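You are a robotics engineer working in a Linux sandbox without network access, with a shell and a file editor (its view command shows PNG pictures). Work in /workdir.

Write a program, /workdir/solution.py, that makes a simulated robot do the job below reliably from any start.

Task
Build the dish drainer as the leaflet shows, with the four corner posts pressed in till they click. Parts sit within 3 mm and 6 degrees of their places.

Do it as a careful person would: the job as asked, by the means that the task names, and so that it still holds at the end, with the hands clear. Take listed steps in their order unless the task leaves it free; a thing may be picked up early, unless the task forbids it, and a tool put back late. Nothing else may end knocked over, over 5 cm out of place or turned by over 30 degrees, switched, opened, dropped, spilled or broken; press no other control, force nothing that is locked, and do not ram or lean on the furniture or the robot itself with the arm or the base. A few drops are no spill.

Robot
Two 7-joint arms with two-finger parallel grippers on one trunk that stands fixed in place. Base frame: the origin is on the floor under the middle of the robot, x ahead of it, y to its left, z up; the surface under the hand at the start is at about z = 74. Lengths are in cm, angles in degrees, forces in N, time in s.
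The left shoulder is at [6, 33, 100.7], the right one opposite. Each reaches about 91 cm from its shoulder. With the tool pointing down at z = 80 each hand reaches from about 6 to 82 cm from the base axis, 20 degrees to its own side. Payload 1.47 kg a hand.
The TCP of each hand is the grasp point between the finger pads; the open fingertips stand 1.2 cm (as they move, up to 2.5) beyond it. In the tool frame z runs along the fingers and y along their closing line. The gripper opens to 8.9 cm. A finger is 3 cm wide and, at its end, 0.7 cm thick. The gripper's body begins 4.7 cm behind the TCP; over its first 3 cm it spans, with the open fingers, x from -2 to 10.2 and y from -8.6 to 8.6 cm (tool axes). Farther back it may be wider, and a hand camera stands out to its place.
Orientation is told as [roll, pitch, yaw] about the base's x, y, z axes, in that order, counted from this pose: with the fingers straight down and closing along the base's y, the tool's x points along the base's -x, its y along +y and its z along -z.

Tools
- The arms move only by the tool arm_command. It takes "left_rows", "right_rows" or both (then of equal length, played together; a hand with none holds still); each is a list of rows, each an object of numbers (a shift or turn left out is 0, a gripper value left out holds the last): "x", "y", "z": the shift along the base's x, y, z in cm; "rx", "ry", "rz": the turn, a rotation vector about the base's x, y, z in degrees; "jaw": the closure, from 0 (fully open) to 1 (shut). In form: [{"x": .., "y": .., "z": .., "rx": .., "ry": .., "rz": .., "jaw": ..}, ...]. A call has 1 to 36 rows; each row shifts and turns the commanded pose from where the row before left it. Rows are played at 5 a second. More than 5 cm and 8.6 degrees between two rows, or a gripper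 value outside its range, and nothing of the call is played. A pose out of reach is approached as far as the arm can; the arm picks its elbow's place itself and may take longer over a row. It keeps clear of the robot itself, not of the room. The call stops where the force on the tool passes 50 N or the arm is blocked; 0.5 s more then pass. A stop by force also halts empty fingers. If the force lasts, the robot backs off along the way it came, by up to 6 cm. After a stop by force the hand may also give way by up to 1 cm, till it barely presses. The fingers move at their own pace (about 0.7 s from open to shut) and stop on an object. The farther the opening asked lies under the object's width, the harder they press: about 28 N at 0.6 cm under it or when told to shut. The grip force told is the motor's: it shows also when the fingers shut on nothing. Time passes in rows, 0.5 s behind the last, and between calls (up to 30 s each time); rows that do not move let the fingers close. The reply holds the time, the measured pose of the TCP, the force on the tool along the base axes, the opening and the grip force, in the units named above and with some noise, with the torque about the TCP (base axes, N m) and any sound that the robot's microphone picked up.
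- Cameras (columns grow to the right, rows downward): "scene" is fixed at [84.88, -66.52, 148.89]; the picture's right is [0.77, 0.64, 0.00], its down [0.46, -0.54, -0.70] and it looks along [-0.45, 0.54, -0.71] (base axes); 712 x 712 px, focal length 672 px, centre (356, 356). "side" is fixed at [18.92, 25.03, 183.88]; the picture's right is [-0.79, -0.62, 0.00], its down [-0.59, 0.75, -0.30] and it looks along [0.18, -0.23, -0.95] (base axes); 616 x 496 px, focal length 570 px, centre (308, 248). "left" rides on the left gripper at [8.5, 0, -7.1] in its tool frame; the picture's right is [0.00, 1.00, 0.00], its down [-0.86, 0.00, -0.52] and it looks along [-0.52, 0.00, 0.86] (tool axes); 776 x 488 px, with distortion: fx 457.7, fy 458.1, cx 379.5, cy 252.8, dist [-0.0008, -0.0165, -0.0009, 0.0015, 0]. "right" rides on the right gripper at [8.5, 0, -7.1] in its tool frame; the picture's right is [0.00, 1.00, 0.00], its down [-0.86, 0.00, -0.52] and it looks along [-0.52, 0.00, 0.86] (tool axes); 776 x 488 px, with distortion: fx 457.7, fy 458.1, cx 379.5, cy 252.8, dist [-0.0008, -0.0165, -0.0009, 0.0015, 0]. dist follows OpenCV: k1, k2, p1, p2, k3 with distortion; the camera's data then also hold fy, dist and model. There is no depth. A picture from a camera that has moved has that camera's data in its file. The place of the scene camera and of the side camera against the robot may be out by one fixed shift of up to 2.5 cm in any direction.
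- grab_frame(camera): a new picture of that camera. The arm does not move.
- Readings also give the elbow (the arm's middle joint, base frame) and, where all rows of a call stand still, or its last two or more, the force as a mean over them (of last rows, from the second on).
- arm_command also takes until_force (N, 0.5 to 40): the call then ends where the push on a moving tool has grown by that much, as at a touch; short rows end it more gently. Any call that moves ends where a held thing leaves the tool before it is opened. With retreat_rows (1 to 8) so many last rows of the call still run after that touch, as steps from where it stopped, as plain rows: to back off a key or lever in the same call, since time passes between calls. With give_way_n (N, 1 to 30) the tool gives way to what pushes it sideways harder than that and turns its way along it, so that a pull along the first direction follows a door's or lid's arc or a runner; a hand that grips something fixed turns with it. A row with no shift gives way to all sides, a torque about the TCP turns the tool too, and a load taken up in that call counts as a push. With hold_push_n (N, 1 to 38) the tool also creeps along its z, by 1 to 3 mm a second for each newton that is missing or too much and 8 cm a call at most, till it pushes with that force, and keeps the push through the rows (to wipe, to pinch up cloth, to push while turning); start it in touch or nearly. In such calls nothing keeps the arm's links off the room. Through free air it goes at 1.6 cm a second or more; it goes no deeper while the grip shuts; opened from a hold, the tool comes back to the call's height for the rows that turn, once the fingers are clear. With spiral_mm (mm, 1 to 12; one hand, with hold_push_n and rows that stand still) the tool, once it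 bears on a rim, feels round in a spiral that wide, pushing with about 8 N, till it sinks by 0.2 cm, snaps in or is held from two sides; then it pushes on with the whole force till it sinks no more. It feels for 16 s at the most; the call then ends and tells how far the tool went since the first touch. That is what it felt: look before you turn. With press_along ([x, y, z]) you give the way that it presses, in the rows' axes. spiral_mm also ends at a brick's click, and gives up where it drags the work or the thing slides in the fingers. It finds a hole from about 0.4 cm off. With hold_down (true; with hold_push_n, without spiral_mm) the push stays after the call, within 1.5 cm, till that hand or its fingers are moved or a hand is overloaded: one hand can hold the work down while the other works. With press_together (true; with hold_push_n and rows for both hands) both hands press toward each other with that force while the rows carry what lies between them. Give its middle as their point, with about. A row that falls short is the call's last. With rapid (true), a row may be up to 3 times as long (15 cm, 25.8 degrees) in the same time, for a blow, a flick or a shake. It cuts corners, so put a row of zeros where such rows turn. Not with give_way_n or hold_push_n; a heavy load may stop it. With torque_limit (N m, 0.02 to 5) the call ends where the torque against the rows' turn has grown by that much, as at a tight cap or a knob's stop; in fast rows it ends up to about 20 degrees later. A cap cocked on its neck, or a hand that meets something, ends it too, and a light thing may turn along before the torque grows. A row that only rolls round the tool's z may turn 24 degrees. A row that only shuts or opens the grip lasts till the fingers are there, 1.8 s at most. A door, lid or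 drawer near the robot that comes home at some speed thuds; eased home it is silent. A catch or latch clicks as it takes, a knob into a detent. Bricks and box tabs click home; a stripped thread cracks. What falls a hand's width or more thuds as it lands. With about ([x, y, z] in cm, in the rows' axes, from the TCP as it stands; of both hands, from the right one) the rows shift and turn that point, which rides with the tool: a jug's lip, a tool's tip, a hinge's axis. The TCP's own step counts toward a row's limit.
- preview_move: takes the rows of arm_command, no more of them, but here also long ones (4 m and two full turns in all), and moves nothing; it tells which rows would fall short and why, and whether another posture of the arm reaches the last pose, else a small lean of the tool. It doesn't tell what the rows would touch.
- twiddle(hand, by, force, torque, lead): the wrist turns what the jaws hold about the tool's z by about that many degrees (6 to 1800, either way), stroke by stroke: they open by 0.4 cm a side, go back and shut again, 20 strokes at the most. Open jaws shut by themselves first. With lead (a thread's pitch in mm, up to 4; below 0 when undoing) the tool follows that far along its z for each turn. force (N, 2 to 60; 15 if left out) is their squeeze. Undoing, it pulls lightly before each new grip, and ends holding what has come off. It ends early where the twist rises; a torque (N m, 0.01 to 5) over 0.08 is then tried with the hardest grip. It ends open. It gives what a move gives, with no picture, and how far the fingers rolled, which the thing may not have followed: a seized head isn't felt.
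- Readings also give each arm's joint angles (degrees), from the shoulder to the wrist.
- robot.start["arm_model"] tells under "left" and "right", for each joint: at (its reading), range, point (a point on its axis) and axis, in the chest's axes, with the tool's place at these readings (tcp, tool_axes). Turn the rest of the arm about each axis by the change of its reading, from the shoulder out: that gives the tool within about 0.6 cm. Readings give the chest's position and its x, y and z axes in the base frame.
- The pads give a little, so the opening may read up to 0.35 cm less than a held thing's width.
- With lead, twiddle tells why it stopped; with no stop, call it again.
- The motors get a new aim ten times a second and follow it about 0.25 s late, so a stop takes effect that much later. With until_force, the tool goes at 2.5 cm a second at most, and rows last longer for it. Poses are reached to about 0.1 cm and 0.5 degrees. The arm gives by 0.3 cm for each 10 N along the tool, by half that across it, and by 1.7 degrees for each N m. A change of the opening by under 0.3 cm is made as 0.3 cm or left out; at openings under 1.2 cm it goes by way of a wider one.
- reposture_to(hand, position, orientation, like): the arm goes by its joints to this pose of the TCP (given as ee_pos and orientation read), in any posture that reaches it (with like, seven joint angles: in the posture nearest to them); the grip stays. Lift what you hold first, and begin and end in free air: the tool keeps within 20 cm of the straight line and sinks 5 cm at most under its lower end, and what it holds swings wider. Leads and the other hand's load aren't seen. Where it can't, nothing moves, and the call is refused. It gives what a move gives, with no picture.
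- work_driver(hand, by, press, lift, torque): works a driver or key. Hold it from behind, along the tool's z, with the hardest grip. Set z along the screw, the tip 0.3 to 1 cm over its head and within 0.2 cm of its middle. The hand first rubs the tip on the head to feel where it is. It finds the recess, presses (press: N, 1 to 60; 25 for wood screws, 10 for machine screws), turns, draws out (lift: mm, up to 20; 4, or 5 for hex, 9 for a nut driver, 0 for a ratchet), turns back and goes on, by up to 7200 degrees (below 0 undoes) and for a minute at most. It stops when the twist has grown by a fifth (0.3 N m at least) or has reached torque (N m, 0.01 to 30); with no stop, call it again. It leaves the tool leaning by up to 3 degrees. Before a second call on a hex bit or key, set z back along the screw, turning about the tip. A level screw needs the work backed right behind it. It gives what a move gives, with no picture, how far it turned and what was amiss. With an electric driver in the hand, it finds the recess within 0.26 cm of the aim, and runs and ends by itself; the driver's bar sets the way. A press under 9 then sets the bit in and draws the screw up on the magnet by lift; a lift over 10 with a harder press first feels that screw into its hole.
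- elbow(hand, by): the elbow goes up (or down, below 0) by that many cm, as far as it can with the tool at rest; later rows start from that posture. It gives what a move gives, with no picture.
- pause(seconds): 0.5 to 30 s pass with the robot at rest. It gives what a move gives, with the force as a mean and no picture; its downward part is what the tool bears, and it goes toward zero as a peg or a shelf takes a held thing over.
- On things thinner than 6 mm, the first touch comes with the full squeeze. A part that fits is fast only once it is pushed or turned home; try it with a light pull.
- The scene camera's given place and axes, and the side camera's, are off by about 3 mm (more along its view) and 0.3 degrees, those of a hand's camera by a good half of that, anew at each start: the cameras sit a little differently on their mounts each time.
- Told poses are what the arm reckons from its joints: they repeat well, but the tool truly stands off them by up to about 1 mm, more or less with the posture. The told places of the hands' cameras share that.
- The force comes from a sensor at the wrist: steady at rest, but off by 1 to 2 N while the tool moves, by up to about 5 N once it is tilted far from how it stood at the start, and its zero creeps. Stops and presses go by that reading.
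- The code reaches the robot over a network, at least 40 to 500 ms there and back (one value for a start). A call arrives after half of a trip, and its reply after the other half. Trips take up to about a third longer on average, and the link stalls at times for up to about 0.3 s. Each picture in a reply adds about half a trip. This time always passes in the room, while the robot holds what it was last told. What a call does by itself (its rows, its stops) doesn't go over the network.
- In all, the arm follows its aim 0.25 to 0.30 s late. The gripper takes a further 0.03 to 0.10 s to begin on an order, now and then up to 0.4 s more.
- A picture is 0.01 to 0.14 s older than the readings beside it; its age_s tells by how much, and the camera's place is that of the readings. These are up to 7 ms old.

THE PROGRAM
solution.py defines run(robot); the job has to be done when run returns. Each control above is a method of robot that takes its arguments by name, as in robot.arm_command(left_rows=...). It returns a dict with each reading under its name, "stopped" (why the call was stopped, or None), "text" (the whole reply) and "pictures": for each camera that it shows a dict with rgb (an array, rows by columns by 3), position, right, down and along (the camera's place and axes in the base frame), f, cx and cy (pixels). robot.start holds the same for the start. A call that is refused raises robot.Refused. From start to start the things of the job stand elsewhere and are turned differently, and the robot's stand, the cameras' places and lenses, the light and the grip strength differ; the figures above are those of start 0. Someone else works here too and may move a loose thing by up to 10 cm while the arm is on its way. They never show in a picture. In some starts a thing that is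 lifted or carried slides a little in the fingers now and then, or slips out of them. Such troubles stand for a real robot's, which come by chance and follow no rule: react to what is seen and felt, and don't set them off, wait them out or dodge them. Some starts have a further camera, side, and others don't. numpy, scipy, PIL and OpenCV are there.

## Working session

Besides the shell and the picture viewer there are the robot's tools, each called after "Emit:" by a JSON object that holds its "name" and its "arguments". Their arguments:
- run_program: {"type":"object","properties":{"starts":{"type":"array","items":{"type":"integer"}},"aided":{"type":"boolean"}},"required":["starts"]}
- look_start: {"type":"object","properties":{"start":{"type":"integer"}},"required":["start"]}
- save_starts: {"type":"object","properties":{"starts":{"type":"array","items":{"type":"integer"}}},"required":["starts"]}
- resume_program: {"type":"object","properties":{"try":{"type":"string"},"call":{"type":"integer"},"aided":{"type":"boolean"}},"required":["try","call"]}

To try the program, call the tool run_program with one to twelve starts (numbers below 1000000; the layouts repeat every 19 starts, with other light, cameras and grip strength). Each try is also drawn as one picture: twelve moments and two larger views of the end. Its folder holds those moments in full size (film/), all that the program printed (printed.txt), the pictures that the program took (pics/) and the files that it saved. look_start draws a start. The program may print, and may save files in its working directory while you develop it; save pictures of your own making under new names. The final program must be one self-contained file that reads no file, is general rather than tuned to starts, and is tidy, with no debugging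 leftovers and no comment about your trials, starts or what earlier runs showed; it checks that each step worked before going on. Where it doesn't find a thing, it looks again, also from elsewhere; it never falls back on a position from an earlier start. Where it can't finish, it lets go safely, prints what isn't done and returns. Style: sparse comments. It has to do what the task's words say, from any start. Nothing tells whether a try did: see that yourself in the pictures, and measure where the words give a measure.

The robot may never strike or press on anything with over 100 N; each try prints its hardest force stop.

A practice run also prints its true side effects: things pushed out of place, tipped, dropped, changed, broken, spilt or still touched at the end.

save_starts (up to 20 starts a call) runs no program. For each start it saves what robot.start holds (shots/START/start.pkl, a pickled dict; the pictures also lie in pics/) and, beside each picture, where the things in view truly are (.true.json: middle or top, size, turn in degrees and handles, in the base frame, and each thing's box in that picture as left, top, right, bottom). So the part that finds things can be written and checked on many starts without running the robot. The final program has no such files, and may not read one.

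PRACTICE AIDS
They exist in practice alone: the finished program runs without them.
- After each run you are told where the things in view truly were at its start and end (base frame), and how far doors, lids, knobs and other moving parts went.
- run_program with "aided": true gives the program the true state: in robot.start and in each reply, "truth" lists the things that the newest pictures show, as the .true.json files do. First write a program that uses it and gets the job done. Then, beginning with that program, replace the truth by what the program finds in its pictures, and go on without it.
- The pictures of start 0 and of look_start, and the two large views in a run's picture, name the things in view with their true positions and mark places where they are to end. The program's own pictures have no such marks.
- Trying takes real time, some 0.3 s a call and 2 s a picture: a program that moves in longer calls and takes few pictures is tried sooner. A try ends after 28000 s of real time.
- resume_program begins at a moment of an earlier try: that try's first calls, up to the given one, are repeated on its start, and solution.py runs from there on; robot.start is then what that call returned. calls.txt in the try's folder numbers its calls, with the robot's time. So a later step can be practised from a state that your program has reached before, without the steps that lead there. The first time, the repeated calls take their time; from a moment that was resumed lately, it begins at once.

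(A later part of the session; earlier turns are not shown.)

```bash
cd /workdir && cat src/40_find.py src/50_arm.py
```

```text
# ---------------------------------------------------------------- searching the table

CELL = .2


class TopView:
    """Pictures laid flat at chosen heights: how edges run there and how much it looks like wood.
    What the hands or the known bodies cover is left out."""

    def __init__(self, views, centre, half, known):
        self.views, self.known, self.levels = views, known, {}
        self.corner = np.subtract(centre[:2], half)
        self.shape = np.ceil(2 * np.ones(2) * half / CELL).astype(int)
        self.padded = [fft.next_fast_len(n + 120, True) for n in self.shape]

    def clear(self, view, z):
        mask = np.ones(view.size[::-1], np.uint8)
        for T, half, _, _ in view.blockers(self.known).items:
            P = put(T, np.array(list(itertools.product(*zip(np.negative(half) - .1, np.add(half, .1))))))
            uv, c = view.project(P)
            if P[:, 2].max() > z and c[:, 2].min() > 1:
                cv2.fillConvexPoly(mask, cv2.convexHull(uv.round().astype(np.int32)), 0)
        return mask

    def level(self, z):
        if z not in self.levels:
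            P = np.dstack([np.moveaxis(np.indices(self.shape), 0, -1) * CELL + self.corner, np.full(self.shape, z)])
            total = np.zeros((*self.shape, 5), np.float32)
            for view in self.views:
                uv, c = view.project(P)
                uv = uv.clip(-9, 9999).astype(np.float32)
                seen = cv2.remap(self.clear(view, z), uv[..., 0], uv[..., 1], cv2.INTER_NEAREST) * (c[..., 2] > 3)
                flat = cv2.remap(cv2.GaussianBlur(view.image, (0, 0), .8), uv[..., 0], uv[..., 1], cv2.INTER_LINEAR)
                light = np.maximum(flat[..., 0], 0) + 25
                flat = np.dstack([np.log(light), flat[..., 1] / light])
                gx, gy = np.gradient(flat, axis=(0, 1))
                xx, xy, yy = (gx * gx).sum(-1), (gx * gy).sum(-1), (gy * gy).sum(-1)
                runs = cv2.GaussianBlur(np.dstack([xx - yy, 2 * xy]) / (xx + yy + .06 ** 2)[..., None], (0, 0), .8)
                total += np.dstack([runs, flat, np.ones(self.shape)]) * cv2.erode(seen, np.ones((3, 3)))[..., None]
            seen = np.minimum(total[..., 4:], 1)
            field = total[..., :4] / (total[..., 4:] + 1e-3)
            around = cv2.GaussianBlur(np.dstack([field[..., 2:], seen]), (0, 0), 12)
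            field[..., 2:] += (1 - seen) * around[..., :2] / (around[..., 2:] + 1e-4)
            self.levels[z] = fft.rfft2(np.moveaxis(field, -1, 0), self.padded)
        return self.levels[z]

    def score(self, plan, yaw, tone):
        """How well a plan, turned by yaw, fits with its middle on each cell."""
        P, across, inner, outer, top = plan

        def stamp(points, values):
            grid = np.zeros(self.padded, np.float32)
            np.add.at(grid, tuple((put(frame(yaw=yaw), points)[:, :2] / -CELL).round().astype(int).T), values)
            return fft.rfft2(grid)

        def cells(spectrum):
            return fft.irfft2(spectrum, self.padded)[:self.shape[0], :self.shape[1]]

        heights, turn, edges = np.round(P[:, 2]), 2 * (across + np.radians(yaw)), 0
        for z in np.unique(heights):
            k = heights == z
            field = self.level(round(P[k, 2].mean(), 1))
            edges += field[0] * stamp(P[k], np.cos(turn[k])) + field[1] * stamp(P[k], np.sin(turn[k]))
        if not tone:
            return cells(edges) / len(P)
        field = self.level(top)
        step = stamp(np.vstack([inner, outer]), np.r_[np.full(len(inner), 1 / len(inner)), np.full(len(outer), -1 / len(outer))])
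        contrast = cells((float(np.sign(tone)) * .4 * field[2] - field[3]) * step)
        return cells(edges) / len(P) + abs(tone) * contrast.clip(-1, .45)


def plan_of(kind, rest):
    """What shows from above of a part resting at the pose rest: level edges, inside and surroundings."""
    body = Body(kind, rest)
    s, solids = body.shape, Solids(body.solids())
    P, tangent = put(rest, s.P), s.tangent @ rest[:3, :3].T
    across = unit(np.cross(tangent, EZ))
    P = P + across * s.radius[:, None]
    sky = rest[:3, 3] + 1e4 * EZ
    k = (abs(tangent[:, 2]) < .3) & ~solids.hide(P, sky, body) & (P[:, 2] > P[:, 2].max() - 2.6)
    k &= ~Solids([(T, np.add(h, (.06, .06, 0)), r, o) for T, h, r, o in solids.items]).hide(P + .3 * EZ, sky, body)
    top = round(float(np.median(P[k, 2])), 1)
    lo, hi = P.min(0) - 1.2, P.max(0) + 1.2
    grid = np.stack(np.meshgrid(np.arange(lo[0], hi[0], CELL), np.arange(lo[1], hi[1], CELL), [top - .1]), -1).reshape(-1, 3)
    gap = np.minimum(solids.distance(grid), solids.distance(grid - .6 * EZ)).min(1)
    return P[k], np.arctan2(across[k, 1], across[k, 0]), grid[gap < 0], grid[(gap > .35) & (gap < 1.1)], top


def propose(top, kind, rests, yaws, tone=0., count=4):
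    """The best places for a part, as (score, pose). A rest is its pose when lying at x = y = 0."""
    found = []
    for rest in rests:
        plan = plan_of(kind, rest)
        scores = np.array([top.score(plan, yaw, tone) for yaw in yaws])
        best, pick = scores.max(0), scores.argmax(0)
        for _ in range(count):
            i, j = np.unravel_index(best.argmax(), best.shape)
            found.append((best[i, j], frame((*(top.corner + (i * CELL, j * CELL)), 0), yaws[pick[i, j]]) @ rest))
            best[max(0, i - 12):i + 13, max(0, j - 12):j + 13] = -9
    return sorted(found, key=lambda f: -f[0])


# Pitch and roll in which a part can lie, and whether it is lighter or darker than wood.
LYING = dict(runner=((0, 0), (0, 90)), rail=((0, 0), (0, 90)), holder=((0, 0), (90, 0), (0, 90)), hoop=((90, 0),),
             divider=((0, 90),), post=((90, 0),), peg=((90, 0),))
TONE = dict(runner=1, rail=-1, holder=-1, hoop=.5, divider=1, post=.5, peg=.3)
# The rating from which a match is trusted.
SURE = dict(runner=.67, rail=.62, holder=.58, hoop=.6, divider=.66, post=.6, peg=.6)


def resting(kind, pitch, roll, height):
    R = frame(pitch=pitch, roll=roll)
    return shifted(R, np.r_[-put(R, SHAPES[kind].middle)[:2], height - SHAPES[kind].lowest(R)])


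def loosely(body, shift, turn):
    return Free(body, shift, turn, frame(body.shape.middle))


def level(body, shift, turn):
    return Free(body, (shift, shift, 0), (0, 0, turn), inv(body.pose()) @ frame(body.middle()))


def rating(share, count):
    return share * count / (count + 20)


def sunk(shape, T, solids, depth):
    """The share of a part's surface that would lie inside other things."""
    return (solids.least(put(T, shape.skin), .1) < -depth).mean()


def flattened(shape, T, solids):
    """The pose like T in which a part lies flat on the table, in the base or on a board."""
    up = max(np.vstack([T[:3, :3].T, -T[:3, :3].T]), key=lambda axis: axis[2])
    T = turned(T, twist(np.r_[0, 0, 0, unit(np.cross(up, EZ)) * np.radians(angle(up, EZ))]), put(T, shape.middle))
    poses = [shifted(T, (TABLE + z - shape.lowest(T)) * EZ) for z in (0, FLOOR, 1)]
    return min(poses, key=lambda U: sunk(shape, U, solids, .05))


def settle_on(kind, T, views, known, reach):
    """Fits a loose part from the pose T: freely, rocked both ways and flat. Returns its rating and pose."""
    shape, found = SHAPES[kind], []
    for rock in (0, -14, 14) if kind in BARS else (0,):
        body = Body(kind, T @ turned(np.eye(4), frame(roll=rock), shape.middle))
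        for turn, span in (((0, 4, 4), reach), (6, .15)) if kind in BARS else ((10, reach),):
            score = rating(*fit(views, [body], [loosely(body, span, turn)], known + [body], span)[body])
        found.append((score, body.local))
    best, solids = max(found, key=lambda f: f[0]), Solids([s for b in known for s in b.solids()])
    body = Body(kind, flattened(shape, best[1], solids))
    if norm(body.middle() - put(best[1], shape.middle)) < .6:
        score = rating(*fit(views, [body], [level(body, .3, 3)], known + [body], .3)[body])
        under = np.r_[body.middle()[:2], shape.lowest(body.local) - .1]
        at_rest = not sunk(shape, body.local, solids, .1) and (under[2] < TABLE or solids.least(under[None], .1)[0] < 0)
        dbg('  cand flat', best[0], score, at_rest)
        if score > best[0] - (.2 if at_rest else .03):
            return max(score, best[0]), body.local
    return best[0] - .05 * (kind in BARS), best[1]


def fallen(shape, T, solids):
    """The pose T let straight down till the part meets something."""
    while shape.lowest(T) > TABLE and solids.least(put(T, shape.skin), .1).min() > 0:
        T = shifted(T, -.1 * EZ)
    return T


def borne(shape, T, solids, slack):
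    """Whether a part at T would rest on the table, or on something on it, to within slack."""
    buried, height = (solids.least(put(T, shape.core), .1) < 0).mean(), shape.lowest(T) - TABLE
    rests = height > -slack and min(height, solids.least(put(T, shape.skin), 9).min()) < slack
    return rests and put(T, shape.middle)[0] > TABLE_EDGE and sunk(shape, T, solids, slack / 3) < .05 and buried < slack / 6


def search(kind, views, centre, half, known, heights=(0, 1)):
    """The likeliest pose of a loose part near centre, with its rating."""
    shape, top, found = SHAPES[kind], TopView(views, centre, half, known), [(0., None)]
    solids = Solids([s for b in known for s in b.solids()])
    yaws = np.arange(0, 180, 3.) if kind in BARS else np.arange(0, 360, 6.)
    for lie in LYING[kind]:
        starts = propose(top, kind, [resting(kind, *lie, TABLE + z) for z in heights], yaws, TONE[kind], 4)
        for start in [T for _, T in starts if borne(shape, T, solids, 2)][:7 if kind in BARS else len(heights) + 1]:
            for yaw in (0, 180) if kind in ('post', 'peg', 'holder') and any(lie) else (0,):
                rated, T = settle_on(kind, turned(start, frame(yaw=yaw), put(start, shape.middle)), views, known, .7)
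                dbg('  cand', kind, start, T, rated, borne(shape, T, solids, .6))
                if borne(shape, T, solids, .6):
                    found.append((rated, T))
    return max(found, key=lambda f: f[0])


# ---------------------------------------------------------------- the arms

UPRIGHT = np.diag([-1., 1., -1., 1.])
OPEN = 8.9
# The wrist's least and greatest distance from the shoulder.
FOLDED, STRETCHED = 18., 63.9


class Trouble(Exception):
    """A step did not go as planned."""


class Lost(Exception):
    """The job cannot go on."""


def lean_of(T):
    return unit(np.cross(T[:3, 2], EZ)) * np.radians(angle(T[:3, 2], -EZ))


def heading(T):
    """The tool's yaw with its lean taken out."""
    return np.degrees(np.arctan2(-T[1, 0] - T[0, 1], T[1, 1] - T[0, 0]))


def tool_at(state):
    """The tool's pose from position, heading and lean."""
    return shifted(twist(np.r_[0, 0, 0, state[4:]]) @ frame(yaw=state[3]) @ UPRIGHT, state[:3])


class Arm:
    def __init__(self, robot, side, arms):
        self.robot, self.side, self.arms = robot, side, arms
        self.sign = 1 if side == 'left' else -1
        self.shoulder = np.add(robot.start['chest position'], robot.start['arm_model'][side]['point'][1])
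        self.lens = Body(None, np.eye(4))
        self.read(robot.start)
        self.mount, self.looks = inv(self.T) @ told_camera(robot.start['pictures'][side]), 1
        self.limit, self.wall, self.heard = 99., 50., ''

    def read(self, reply):
        self.T = frame(reply[self.side + '_ee_pos'], *reply[self.side + '_orientation'][::-1]) @ UPRIGHT
        self.width = reply[self.side + '_grip_width']
        self.force = np.array(reply[self.side + '_contact_force'])
        self.elbow = reply[self.side + '_elbow'] - self.shoulder
        joints = reply[self.side + '_joint angles']
        self.roll, self.turned_over = 180 + self.sign * joints[6], max(abs(joints[2]), abs(joints[4])) > 98

    def pose(self, view=None):
        return self.T if view is None else view.hands[self.side][0]

    def view(self, picture):
        return View(picture, self.lens, {a.side: (a.T, a.width) for a in self.arms})

    def look(self):
        """Takes a picture; the camera's place tells the hand's pose more finely than the readings do."""
        picture = self.robot.grab_frame(camera=self.side)['pictures'][self.side]
        self.looks += 1
        self.mount = self.mount @ twist(untwist(inv(self.T @ self.mount) @ told_camera(picture)) / self.looks)
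        self.T = told_camera(picture) @ inv(self.mount)
        return self.view(picture)

    def wrist(self, T):
        """The way from the shoulder to the wrist joint."""
        z = T[:3, 2]
        d = T[:3, 3] - 24.7 * z - self.shoulder
        return d - 7.6 * unit(d - (d @ z) * z)

    def bearing(self, T):
        d = self.wrist(T)
        return np.degrees(np.arctan2(d[1], d[0]))

    def near_wall(self, T):
        """Whether the raised elbow would stick out too far toward the wall."""
        w = self.wrist(T)
        rise = np.arctan2(w[2], norm(w[:2])) + np.arccos(np.clip((w @ w - 348) / (59.5 * norm(w)), -1, 1))
        return self.shoulder[1] + min(0, 29.8 * np.cos(rise)) * unit(w[:2])[1] > max(self.wall - 18, self.shoulder[1] + .5)

    def winding(self, T):
        """How far the last joint stands from the middle of its range."""
        return wrap(heading(T) - self.bearing(T) - 180)

    def strain(self, T):
        """The cost of working at T and of lifting from there."""
        if T[2, 2] > -.52 or -self.sign * T[1, 3] > self.limit or self.near_wall(shifted(T, 7 * EZ)):
            return np.inf
        near, far = sorted(norm(self.wrist(U)) for U in (T, shifted(T, 7 * EZ)))
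        winding = abs(self.winding(T))
        if near < FOLDED or far > STRETCHED or winding > 152:
            return np.inf
        return max(0, FOLDED + 7 - near) / 3 + max(0, far + 3 - STRETCHED) / 3 + max(0, winding - 70) / 60

    def within_reach(self, T):
        while norm(self.wrist(T)) > STRETCHED and T[0, 3] > 25:
            T = shifted(T, -.2 * unit(self.wrist(T) * (1, 1, 0)))
        while self.near_wall(T) or norm(self.wrist(T)) < FOLDED:
            T = shifted(T, (.2, .1, 0))
        return T

    def path(self, goal, step):
        """Poses on the straight way to goal; the hand turns the way round that its last joint allows."""
        a, b = (np.r_[T[:3, 3], heading(T), lean_of(T)] for T in (self.T, goal))
        if abs(wrap(b[3] - a[3])) < 8:
            b[3] = a[3] + wrap(b[3] - a[3])
        else:
            middle = self.bearing(self.T) + self.roll
            a[3], b[3] = middle + wrap(a[3] - middle), self.bearing(goal) + 180 + self.winding(goal)
        n = max(1, norm((b - a)[:3]) / step, (abs(b[3] - a[3]) + np.degrees(norm((b - a)[4:]))) / 8)
        return [tool_at(s) for s in np.linspace(a, b, int(np.ceil(n)) + 1)[1:]]

    def call(self, control, **arguments):
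        reply = getattr(self.robot, control)(**arguments)
        for arm in self.arms:
            arm.read(reply)
        self.heard += str(reply.get('heard', ''))
        return reply['stopped']

    def follow(self, poses, step=4.5, **options):
        """Moves through the poses; returns why the move was stopped, or None. The arm aims in
        steps of 1 mm and half a degree, so shifts are rounded and very small turns left out."""
        moves = np.array([np.r_[(B - A)[:3, 3], np.degrees(untwist(B @ inv(A))[3:])] for A, B in zip([self.T] + poses, poses)])
        moves[-1, :3] += moves[:, :3].sum(0).round(1) - moves[:, :3].sum(0)
        if np.abs(moves[:, 3:]).sum(0).max() < .3:
            moves[:, 3:] = 0
        rows = []
        for move in moves:
            n = int(np.ceil(max(norm(move[:3]) / step, norm(move[3:]) / 8.4, .1)))
            rows += [dict(zip(('x', 'y', 'z', 'rx', 'ry', 'rz'), map(float, move / n)))] * n
        for i in range(0, len(rows), 36):
            if stopped := self.call('arm_command', **{self.side + '_rows': rows[i:i + 36]}, **options):
                return stopped

    def shift(self, d, step=2., **options):
        return self.follow([shifted(self.T, d)], step, **options)

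    def jaw(self, width):
        self.call('arm_command', **{self.side + '_rows': [dict(jaw=float(np.clip(1 - width / OPEN, 0, 1)))]})

    def feel_in(self, width):
        return self.call('arm_command', **{self.side + '_rows': [dict(z=0)] * 2}, hold_push_n=8, spiral_mm=width, press_along=[0, 0, -1])

    def raise_elbow(self):
        """The elbow drifts sideways as the arm works, and could swing out into the room."""
        last, allowed = np.inf, 2 if self.shoulder[1] + self.elbow[1] > self.wall - 15 else 6
        while allowed < (drift := abs(self.elbow @ unit(np.cross(EZ, self.wrist(self.T))))) < last - 1:
            last = drift
            self.call('elbow', hand=self.side, by=8)

    def unwind(self):
        """Rises and takes the plain posture again, after the shoulder or the wrist has turned over."""
        self.follow(self.path(self.within_reach(shifted(self.T, max(0, 104 - self.T[2, 3]) * EZ)), 4.4))
        bearing, winding = self.bearing(frame(self.T[:3, 3]) @ UPRIGHT), np.clip(self.winding(self.T), -150, 150)
        T = self.within_reach(frame(self.T[:3, 3], bearing + 180 + winding) @ UPRIGHT)
        with contextlib.suppress(self.robot.Refused):
            self.call('reposture_to', hand=self.side, position=T[:3, 3].tolist(), orientation=[0, 0, float(heading(T))],
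                      like=[float(q) for q in (-self.sign * bearing, 0, 0, 110, 0, 70, self.sign * winding)])
        dbg('UNWIND', self.side, self.T, T, self.turned_over)

    def fly(self, poses):
        """Follows a long way through free air, minding the elbow where the arm folds."""
        folded = 36 if self.shoulder[1] > self.wall - 25 else 27
        cuts = [i for i, T in enumerate(poses) if i == 0 or i % 3 == 0 and norm(self.wrist(T)[:2]) < folded]
        for i, j in zip(cuts, cuts[1:] + [len(poses)]):
            self.raise_elbow()
            if stopped := self.follow(poses[i:j]):
                dbg('SHORT stopped', stopped[:90], self.T)
                raise Trouble(stopped)
        if norm((self.T - poses[-1])[:3, 3]) > 1 or norm(untwist(inv(self.T) @ poses[-1])[3:]) > .07:
            dbg('SHORT', self.T, poses[-1])
            raise Trouble('a pose was out of reach')
```

```bash
cd /workdir && cat src/60_plan.py
```

```text
# ---------------------------------------------------------------- choosing grips

# A grasp holds the tool's pose on the part. The tool may come to it rocked sideways, so that the part
# turns as the jaws shut. A rough grasp only serves to pass the part on or set it down anew; for a
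# shallow one the fingertips have to go right down to where the part lies.
Grasp = namedtuple('Grasp', 'cost pose rock width margins rough shallow')
Plan = namedtuple('Plan', 'cost part slot arm grasp take leave opening', defaults=[None] * 7)


class Slot(Body):
    """A place for a part, which goes down by depth from where it first meets it.
    One without a parent is in the air, where the other hand takes the part over."""

    def __init__(self, kind, local, parent, depth=0.):
        super().__init__(kind, local, parent)
        self.depth = depth


@functools.cache
def symmetries(kind):
    flips = (0, 180) if kind in BARS + ('divider',) else (0,)
    return [turned(np.eye(4), frame(yaw=yaw, roll=flip), SHAPES[kind].middle)
            for yaw in range(0, 360, 15 if kind in ('post', 'peg') else 180) for flip in flips]


def apart(part, slot):
    """How far a part is from a place: the shift of its middle and its turn."""
    errors = (untwist(inv(slot.pose() @ S) @ part.pose()) for S in symmetries(part.kind))
    return norm(part.middle() - slot.middle()), min(np.degrees(norm(e[3:5 if part.kind in ('post', 'peg') else 6])) for e in errors)


@functools.cache
def bearings(kind):
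    """The ways to hold a part out so that the two hands can meet on it, each from its own side."""
    found = []
    for tilt, R in itertools.product((45, 0), Rotation.create_group('O').as_rotvec()):
        T = frame(roll=tilt) @ twist(np.r_[0, 0, 0, R]) @ frame(-SHAPES[kind].middle)
        if not any(np.allclose(T @ S, U, atol=.01) for S in symmetries(kind) for U in found):
            found.append(T)
    return found


@functools.cache
def grasps(kind):
    found = []

    def add(F, width, cost=0., depth=1.1, leans=(0, 12, 24, 35, 45, -12, -24, -40), rolls=(0,), rough=False):
        """The jaws close along F's y, and the fingertips come down to its origin."""
        for lean, roll in itertools.product(leans, rolls):
            a = np.radians(abs(lean))
            G = frame((0, 0, depth * np.cos(a) + 1.5 * np.sin(a)), 0, lean) @ UPRIGHT @ frame((0, 0, depth - finger_reach(width)))
            side = np.sign(roll) * EY
            rocked = shifted(turned(G, frame(roll=roll), -(width / 2 + 1.15) * side), .16 * side)
            price = cost + (lean / 22) ** 2 * (1 if lean > 0 else 3) + (roll / 10) ** 2
            found.append(Grasp(price, F @ G, inv(G) @ rocked, width, (.9,) if roll else (1.7, .9), rough, depth < .3 or roll != 0))

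    def lying(F, width, cost=0., depth=.5, leans=(0, 12, 24, -12)):
        for yaw in (0, 180):
            add(F @ frame(yaw=yaw), width, cost, depth, leans, rough=True)

    if kind in BARS:
        hx, hy, hz = SHAPES[kind].solids[0][1]
        for x in np.array((0, -.3, .3, -.6, .6)) * hx:
            for low in (.15, .35, .7, 1.):
                add(frame((x, 0, low)), 2 * hy, abs(x) / 4 + 4 * (low - .15), .65)
            for low in (.4, 1.1):
                add(frame((x, low - hy, hz), roll=-90), 2 * hz, abs(x) / 8 + 2 * low, .65, (0, 12, 24, 35, -12), rough=True)
        for x in np.arange(-4, 4.1):
            add(frame((x, 0, .15)), 2 * hy, 1 + abs(x) / 4, .65, (0, 15), (-19, -14, -9, 9, 14, 19))
    elif kind == 'hoop':
        for lean in (0, 12, 24, 35, 45, -12, -24, -40):
            add(frame((0, 0, 5.95 - .012 * abs(lean)), 90), .6, leans=(lean,))
        for a, y in itertools.product((-25, 0, 30), (-4, 4)):
            leg = frame((0, 0, 4.05), roll=max(a, 0) * np.sign(y)) @ frame((-.18, y, min(a, 0) / 12), pitch=90)
            lying(leg, .6, abs(a) / 30, .2, (0, 8, 16, -8))
    elif kind == 'holder':
        add(frame((0, 0, 5), 90), 5.)
        lying(frame((0, 0, 2.6), 90) @ frame((1.8, 0, 0), pitch=90), 5., 0, 1.1)
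        lying(frame((0, 0, 2.6), pitch=90), 8.5, 3, 1.1)
        lying(frame((0, 0, 2.5), 90, roll=180), 5., 0, 1.1)
    elif kind == 'divider':
        for low, cost in ((6.6, 0), (7.4, 1), (8.1, 2)):
            add(frame((0, 0, low)), .3, cost)
        lying(frame((0, 0, 4), 90) @ frame((-.03, 0, 0), pitch=90), 4.25, 0, .15, (0, 8, -8))
    else:
        width, low, top = (1.4, 3.6, 5.4) if kind == 'post' else (1.3, 3.1, 4.8)
        add(frame((0, 0, low)), width)
        for z, cost in ((2, 0), (.9 if kind == 'post' else 1.3, 1), (top, 0)):
            lying(frame((.2 - width / 2, 0, z), pitch=90), width, cost)
    return sorted(found, key=lambda g: g.cost)


def taking(plan):
    """The tool's pose as the jaws shut."""
    return plan.part.pose() @ plan.take @ grasps(plan.part.kind)[plan.grasp].rock


def release_width(grasp):
    return min(max(grasp.width + .8, 1.3), OPEN)


def way_out(T, in_air=False):
    """The direction in which open fingers slide off a part: straight back, or as nearly up as can be."""
    return -T[:3, 2] if in_air else unit(EZ - round(T[2, 1], 1) * T[:3, 1])


class Planner:
    """Finds the arm and the grasp that suit both where a part is and where it is to go.
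    giver tells the arm that holds the part out, if any, with its pose and opening."""

    def __init__(self, arms, solids, failed, giver, clearance):
        self.arms, self.solids, self.failed, self.giver, self.clearance = arms, solids, failed, giver, clearance
        self.choices, self.fits, self.around = (functools.cache(f) for f in (self._choices, self._fits, self._around))

    def in_air(self, body):
        return body.parent is None if isinstance(body, Slot) else bool(self.giver)

    def tool(self, body, g, s):
        grasp = grasps(body.kind)[g]
        T = body.pose() @ symmetries(body.kind)[s] @ grasp.pose
        return T if isinstance(body, Slot) else T @ grasp.rock

    def _choices(self, arm, body, g):
        tools = [self.tool(body, g, s) for s in range(len(symmetries(body.kind)))]
        costs = [(arm.strain(U), s) for s, U in enumerate(tools) if not self.in_air(body) or -arm.sign * U[1, 2] > .35]
        return sorted(c for c in costs if c[0] < np.inf)

    def _around(self, body):
        solids = [s for s in self.solids if s[3] is not body]
        if self.giver and not isinstance(body, Slot):
            solids += [(T, half + .35, False, None) for T, half, _, _ in hand_solids(*self.giver[1:])]
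        return Solids(solids).near(body.middle(), 24)

    def _fits(self, body, g, s, width):
        T, (skin, tips) = self.tool(body, g, s), hand_skin(width)
        way, need = way_out(T, self.in_air(body)), np.where(tips, .11, self.clearance)
        return not any((self.around(body).least(put(T, skin) + rise * way, .6) < need).any() for rise in (0, 1, 2.5, 5))

    def best(self, arm, body, g, widths):
        for extra, width in zip((0, 1.5), widths):
            for cost, s in self.choices(arm, body, g):
                if self.fits(body, g, s, width):
                    return cost + extra, symmetries(body.kind)[s] @ grasps(body.kind)[g].pose, width

    def plan(self, part, slot, rough=False):
        found = Plan(np.inf)
        arms = [arm for arm in self.arms if not self.giver or arm is not self.giver[0]]
        for (g, grasp), arm in itertools.product(enumerate(grasps(part.kind)), arms):
            cost = grasp.cost + 2 * self.failed.count((part, arm, g))
            if cost >= found.cost or grasp.rough > rough or not self.choices(arm, part, g) or not self.choices(arm, slot, g):
                continue
            if cost + self.choices(arm, part, g)[0][0] + self.choices(arm, slot, g)[0][0] < found.cost:
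                take = self.best(arm, part, g, np.minimum(np.add(grasp.width, grasp.margins), OPEN))
                leave = take and self.best(arm, slot, g, (release_width(grasp),))
                if leave and cost + take[0] + leave[0] < found.cost:
                    found = Plan(cost + take[0] + leave[0], part, slot, arm, g, take[1], leave[1], take[2])
        return found

    def route(self, part, slot, spots, moves):
        """The first of so many moves that bring a part to its slot by way of spots, costed as a whole."""
        if moves == 1:
            return self.plan(part, slot)
        found = Plan(np.inf)
        for first in sorted((self.plan(part, spot, True) for spot in spots), key=lambda p: p.cost):
            if first.cost < found.cost:
                spot, width = first.slot, grasps(part.kind)[first.grasp].width
                giver = (first.arm, spot.pose() @ first.leave, width) if spot.parent is None else None
                then = Planner(self.arms, [s for s in self.solids if s[3] is not part], [], giver, self.clearance)
                cost = first.cost + then.route(Body(part.kind, spot.pose()), slot, spots, moves - 1).cost
                found = min(found, first._replace(cost=cost), key=lambda p: p.cost)
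        return found
```

```bash
cd /workdir && wc src/70_job.py && sed -n 1,330p src/70_job.py
```

```text
  674  4106 34621 src/70_job.py


# ---------------------------------------------------------------- moving about and finding things

# What stands ready on each board, and how deep it sits there.
STOCK = dict(
    rack=[('hoop', frame((8, (i - 2.5) * 4.1, 1.2), 90), 2.2) for i in range(6)],
    tray=[('divider', frame((-7, -1, 1.2), 90), 2.)] + [('rail', frame((0, y, 1)), 0) for y in (-7.4, -12.2)]
    + [(kind, frame((x, y, z)), depth) for kind, y, z, depth in (('peg', 5.5, 1.4, 1.2), ('post', 10.8, 1.2, 1.8))
       for x in (-10.5, -3.5, 3.5, 10.5)])


class Relief:
    """The heights of everything on the table, widened by 2 cm."""

    def __init__(self, bodies):
        self.z = np.full((140, 200), TABLE + 3, np.float32)
        for body in bodies:
            P = put(body.pose(), body.shape.skin)
            np.maximum.at(self.z, self.cells(P), P[:, 2])
        self.z = cv2.dilate(self.z, np.ones((5, 5)))

    def cells(self, P):
        return tuple(np.clip((P[:, :2] + (0, 100)).round().astype(int), 0, (139, 199)).T)

    def lift(self, P):
        return (self.z[self.cells(P)] - P[:, 2]).max() + 1.2


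def hand_on(part):
    return part.parent if isinstance(part.parent, Arm) else None


class Bench:
    """What is known of the table, and the moves that need only that."""

    def __init__(self, robot):
        self.robot, self.arms, self.bodies, self.homes, self.boards, self.slots = robot, [], [], [], [], {}
        self.arms += [Arm(robot, side, self.arms) for side in ('right', 'left')]
        self.centre = np.array([55, 0, TABLE])

    def add(self, kind, local, parent=None):
        self.bodies.append(Body(kind, local, parent))
        return self.bodies[-1]

    def but(self, bodies):
        return [b for b in self.bodies if b not in bodies]

    def family(self, body):
        """The fixture that a body stands on, and all that sits firmly on it."""
        root = body.line()[-1]
        return root, [b for b in self.bodies if root in b.line() and (b.kind, root.kind) != ('hoop', 'base')]

    def other(self, arm):
        return self.arms[1 - self.arms.index(arm)]

    def outline(self, arm):
        """Points on a hand and its load, in the tool frame; the load may have slid."""
        load = [put(b.local, b.shape.skin) + slid * EZ for b in self.bodies if b.parent is arm for slid in (0, 1.8)]
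        return np.vstack([hand_skin(round(arm.width, 1))[0]] + load)

    def relief(self):
        return Relief([b for b in self.bodies if not hand_on(b)])

    def travel(self, arm, goal):
        """Goes up as far as needed, across and down."""
        if arm.turned_over:
            arm.unwind()
        skin, relief, way = self.outline(arm), self.relief(), [arm.T] + arm.path(goal, 4.4)
        poses, height = way, 0
        for _ in range(3):
            lifts = [(T[2, 3], relief.lift(put(T, skin))) for T in poses]
            height = max([height] + [z + lift for z, lift in lifts if lift > .01])
            poses = [arm.within_reach(shifted(T, max(0, height - T[2, 3]) * EZ)) for T in way]
        arm.fly(poses[:1] + poses + [poses[-1], goal])

    def approach(self, arm, goal):
        """Travels to a pose that need not be reached exactly."""
        with contextlib.suppress(Trouble):
            self.travel(arm, goal)

    def gap(self, arm, T):
        """How far a hand at T would stay from the other hand, across the table."""
        own, far = (arm.sign * put(U, hand_skin(round(a.width, 1))[0])[:, 1] for a, U in ((arm, T), (self.other(arm), self.other(arm).T)))
        return own.min() - far.max()

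    def make_way(self, arm, goal=None):
        """Parks the other arm beside the work, half stretched, unless it is clear of a given goal."""
        other = self.other(arm)
        y = self.centre[1] + (47 if other.sign > 0 else -55)
        spot = frame((other.shoulder[0] + np.sqrt(max(400, 47 ** 2 - (y - other.shoulder[1]) ** 2)), y, 103), 180) @ UPRIGHT
        if norm((other.T - spot)[:3, 3]) > 3 and (goal is None or min(self.gap(arm, goal), self.gap(arm, arm.T)) < 4):
            self.approach(other, spot)

    def station(self, arm, point, distance, yaw, pitch):
        """The pose from which a hand's camera shows a point, as near to the asked one as the arm can get."""
        T = frame(yaw=yaw, pitch=pitch) @ UPRIGHT
        skin, relief = self.outline(arm), self.relief()
        T = shifted(T, point - put(T @ arm.mount, distance * EZ))
        for _ in range(2):
            P = put(T, skin)
            T = arm.within_reach(shifted(T, (0, min(0, arm.wall - 2 - P[:, 1].max()), max(0, relief.lift(P)))))
        return T

    def peer(self, arm, point, distance, winding, pitch):
        d = point - arm.shoulder
        self.approach(arm, self.station(arm, point, distance, np.degrees(np.arctan2(d[1], d[0])) + 180 + winding, pitch))
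        return arm.look()

    def watch(self, arm, point):
        """Brings the other hand's camera to look at a point from the side."""
        other = self.other(arm)
        if other.width < 8:
            other.jaw(OPEN)
        for distance in (36, 42, 48, 54, 60):
            T = self.station(other, point, distance, arm.sign * (58 if point[0] > 52 else 115), -24)
            if self.gap(other, T) > 7:
                break
        if norm((other.T - T)[:3, 3]) > 4:
            self.approach(other, T)

    def look_round(self, arm, point, distance):
        """Three pictures of a point from different sides."""
        self.make_way(arm)
        stations = ((-100, 5), (0, 15), (100, 5))[::1 if arm.winding(arm.T) < 0 else -1]
        return [self.peer(arm, point, distance, winding, pitch) for winding, pitch in stations]

    def locate(self, root, views, half, spread, tone=0.):
        """Finds the base, a board or the leaflet near its supposed pose. Tells whether it fits there."""
        group, others = self.family(root)[1], [b for b in self.bodies if root not in b.line()]
        top, yaws = TopView(views, root.local[:3, 3], half, others), yaw_of(root.local) + np.arange(-spread, spread + 1, 1.5)
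        root.local = propose(top, root.kind, [frame((0, 0, TABLE))], yaws, tone, 1)[0][1]
        fit(views, [root], [level(root, .5, 2)], self.bodies, .5)
        share = fit(views, group, [level(root, .2, 1)] + [Free(v.slack, .04, 0) for v in views], self.bodies, .3)[root][0]
        dbg('fixture', root.kind, root.local, share)
        return share > .45

    def relocate(self, root, arm, point):
        for distance in (38, 46):
            if self.locate(root, self.look_round(arm, point, distance), 26, 45):
                return
        raise Lost(f'the {root.kind} is not to be found')

    def survey(self):
        right, left = self.arms
        first = [arm.view(self.robot.start['pictures'][arm.side]) for arm in self.arms]
        base = self.base = self.add('base', frame(self.centre, -90))
        if not self.locate(base, first, (34, 36), 21):
            base.local = frame(self.centre, -90)
            self.relocate(base, right, self.centre - (8, 0, 0))
        centre = self.centre = base.local[:3, 3].copy()
        right.limit, left.limit = centre[1] + 21, 29 - centre[1]
        right.wall = left.wall = centre[1] + 61
        leaflet, missing = self.add('leaflet', frame(centre + (16, 0, 0))), []
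        for arm, kind, loose in zip(self.arms, ('tray', 'rack'), (['holder'], ['runner'] * 2)):
            views = self.look_round(arm, centre, 30)
            share = fit(views, [base], [Free(arm.lens, .25, .3), level(base, .3, .5)] + [Free(v.slack, .04, 0) for v in views], self.bodies, .5)
            dbg('lens', arm.lens.local, base.local, share[base])
            first += views
            middle = centre + (-2, arm.sign * 34, 0)
            views = self.look_round(arm, middle, 38)
            board = self.add(kind, frame(middle))
            self.boards.append(board)
            for part, local, depth in STOCK[kind]:
                self.homes.append(Slot(part, local, board, depth))
                self.add(part, local, board)
            if not self.locate(board, views, 26, 24):
                board.local = frame(middle)
                self.relocate(board, arm, middle)
            for part in loose:
                rated, T = search(part, views, middle, 32, self.bodies)
                dbg('loose', part, T, rated)
                if rated > SURE[part]:
                    self.add(part, T)
                else:
                    missing.append(Body(part, frame(middle - (10, arm.sign * 14, 0))))
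        leaflet.local = frame(centre + (20, 0, 0))
        if not self.locate(leaflet, first, (14, 34), 12, 1):
            leaflet.local = frame(centre + (16, 0, 0))
        for part in missing:
            self.find(part)

    def glance(self, part, point, distance, half):
        """Searches round a point for a part: lying about, under where it last was, or in a free place
        made for it. Returns the best rating and pose."""
        arm, kind = self.arms[int(point[1] > self.centre[1] - 3)], part.kind
        arm.jaw(OPEN)
        views = self.look_round(arm, point, distance)
        solids = Solids([s for b in self.bodies for s in b.solids()])
        guesses = [(.1, shifted(place.pose(), share * place.depth * EZ)) for place in self.homes + self.slots.get(kind, [])
                   for share in (0, .5) if place.kind == kind and all(norm(b.middle() - place.middle()) > 1 for b in self.bodies)]
        found = [search(kind, views, point, half, self.bodies, (0, 1, 2, 3))]
        for favour, guess in guesses + [(0, fallen(part.shape, part.pose(), solids))]:
            if norm((guess[:3, 3] - point)[:2]) < half:
                rated, T = settle_on(kind, guess, views, self.bodies, .7)
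                found.append((rated + favour * (rated > .4), T))
        dbg('  cand all', [f[0] for f in found])
        dbg('found', kind, point, *max(found, key=lambda f: f[0]))
        return max(found, key=lambda f: f[0])

    def find(self, part):
        """Looks for a part that is not where it was believed to be: nearby, then all over the table.
        What only may be the part is looked at again from close by."""
        self.bodies, kind, found = self.but([part]), part.kind, []
        near = np.r_[part.middle()[:2], TABLE + 1]
        wide = sorted((self.centre + (-5, y, 1) for y in (-42, -15, 15, 42)), key=lambda p: norm(p - near))
        part.attach(None)
        for point, distance, half in [(near, 32, 22)] + [(p, 38, 28) for p in wide]:
            rated, T = self.glance(part, point, distance, half)
            if .3 < rated < SURE[kind] + .05:
                rated, T = self.glance(Body(kind, T), put(T, part.shape.middle), 24, 12)
            if rated > SURE[kind] - .12:
                found.append((rated - norm(put(T, part.shape.middle) - near) / 400, T))
            if rated > SURE[kind]:
                break
        if not found:
            raise Lost(f'a {kind} is not to be found')
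        part.local = max(found, key=lambda f: f[0])[1]
        self.bodies.append(part)


# ---------------------------------------------------------------- the job

WANTED = dict(runner=2, hoop=6, holder=1, divider=1, post=4, rail=2, peg=4)

# Where to try, against a slot's middle, when a part does not go in at once.
PROBES = [(0, 0, 0), (0, 0, 0), (0, .12, 0), (0, -.12, 0), (.14, 0, 0), (-.14, 0, 0), (0, 0, 0)]


class Job(Bench):
    def __init__(self, robot):
        super().__init__(robot)
        self.placed, self.clicked, self.failed, self.plan = {}, set(), [], None

    def planner(self, part=None, clearance=.6):
        room = [(frame((50, 0, TABLE - 10)), (100, 200, 10), False, None), (frame((50, self.arms[0].wall + 10, 100)), (100, 10, 100), False, None)]
        arm = part and hand_on(part)
        solids = room + [s for b in self.but(self.placed.values()) + list(self.placed) for s in b.solids()]
        return Planner(self.arms, solids, self.failed, arm and (arm, arm.T, arm.width), clearance)

    def spots(self, part):
        """Free places on the boards where a part can be set down."""
        spots = [home for home in self.homes if home.kind == part.kind and home.depth]
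        if part.kind in BARS + ('holder',):
            places = [(-6, y, 0) for y in (-10, -5, 0, 5, 10)] + [(x, y, 90) for x in (-11, -7, -3) for y in (-3, 3)]
            spots += [Slot(part.kind, frame((x, y, 1), yaw), board) for board in self.boards for x, y, yaw in places]
        free = []
        for spot in spots:
            solids = [s for b in self.but([part]) for s in b.solids() if b is not spot.parent or not spot.depth and s[0][2, 3] > TABLE + 1]
            if Solids(solids).least(put(spot.pose(), spot.shape.skin), 1).min() > .9:
                free.append(spot)
        return free

    def meetings(self, part):
        """Places in the air where a part can change hands."""
        relief = self.relief()
        poses = [shifted(T, (min(self.centre[0], 48), self.centre[1] / 2, 0)) for T in bearings(part.kind)]
        return [Slot(part.kind, shifted(T, (relief.lift(put(T, part.shape.skin)) + 5) * EZ), None) for T in poses]

    def next_move(self, parts, slots):
        for clearance in (.6, .35, .15):
            planner = self.planner(parts[0], clearance)
            plans = [[planner.plan(p, s) for s in slots] for p in parts]
            costs = np.array([[min(p.cost, 99) for p in row] for row in plans])
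            pairs = sorted(zip(*linear_sum_assignment(costs)), key=lambda k: costs[k])
            if costs[pairs[0]] < 99:
                return plans[pairs[0][0]][pairs[0][1]]
            for moves, (i, j) in itertools.product((2, 3), pairs):
                plan = planner.route(parts[i], slots[j], self.spots(parts[i]) + self.meetings(parts[i]), moves)
                if plan.arm:
                    return plan

    def troubles(self, part):
        return sum(failed[0] is part for failed in self.failed)

    def choose(self, slots):
        """The next move. A part that has fallen comes first, as it may lie in the way of others."""
        parts = [b for b in self.but(self.placed.values()) if b.kind == slots[0].kind]
        troubled = [p for p in parts if self.troubles(p)]
        if plan := self.next_move([p for p in parts if hand_on(p)] or troubled or parts, slots):
            return plan
        for part in parts:
            if hand_on(part):
                self.let_go(part)
            if part.parent is None:
                self.find(part)
        if plan := self.next_move(parts, slots):
            return plan
        raise Lost(f'no {slots[0].kind} can be gripped and brought to its place')

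    def examine(self, plan):
        """Hovers over the part and makes sure of its pose. Tells whether the plan still holds."""
        arm, part, giver = plan.arm, plan.part, hand_on(plan.part)
        before, goal = part.pose(), taking(plan)
        if giver:
            self.travel(arm, shifted(goal, 14 * way_out(goal, True)))
            views = [arm.look()]
            arm.shift(-9 * way_out(goal, True))
        elif part.parent is None:
            views = [self.peer(arm, part.middle(), 22, arm.winding(goal) - np.copysign(70, arm.winding(goal)), 0)]
            self.travel(arm, shifted(goal, 7 * EZ))
        else:
            views = []
            self.travel(arm, shifted(goal, 5 * EZ))
        views.append(arm.look())
        if giver:
            self.in_hand(part, views + [giver.look()], part.local, 5)
        elif part.parent is None:
            part.local = settle_on(part.kind, before, views, self.but([part]), .5)[1]
        else:
            root, group = self.family(part)
            own = dict(rail=level(part, .3, 1), divider=Free(part, (.1, .1, 0), (3, 0, 1))).get(part.kind, Free(part, (.02, .02, 0), .4))
            shares = fit(views, group, [level(root, .15, .2), own], self.bodies, .7 if part.kind == 'divider' else .3)
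            if max(shares[root][0], shares[part][0]) < .4:
                self.relocate(root, arm, root.local[:3, 3].copy())
                return False
        share = fit(views[-1:], [part], [], self.bodies)[part]
        dbg('pre', part.kind, share, 'moved', inv(before) @ part.pose(), 'local', part.local)
        if share[0] < .4:
            raise Trouble(f'the {part.kind} is no longer where it was')
        steady = norm(put(part.pose(), part.shape.skin) - put(before, part.shape.skin)).max() < .6
        if giver and not steady:
            arm.shift(9 * way_out(goal, True))
        return steady

    def pick(self, plan):
        arm, part, giver, grasp = plan.arm, plan.part, hand_on(plan.part), grasps(plan.part.kind)[plan.grasp]
        goal, loose = taking(plan), part.parent is None
        way, start = way_out(goal, giver), 2.5 if part.kind in BARS else 4.4
        shallow = grasp.shallow and not giver
```

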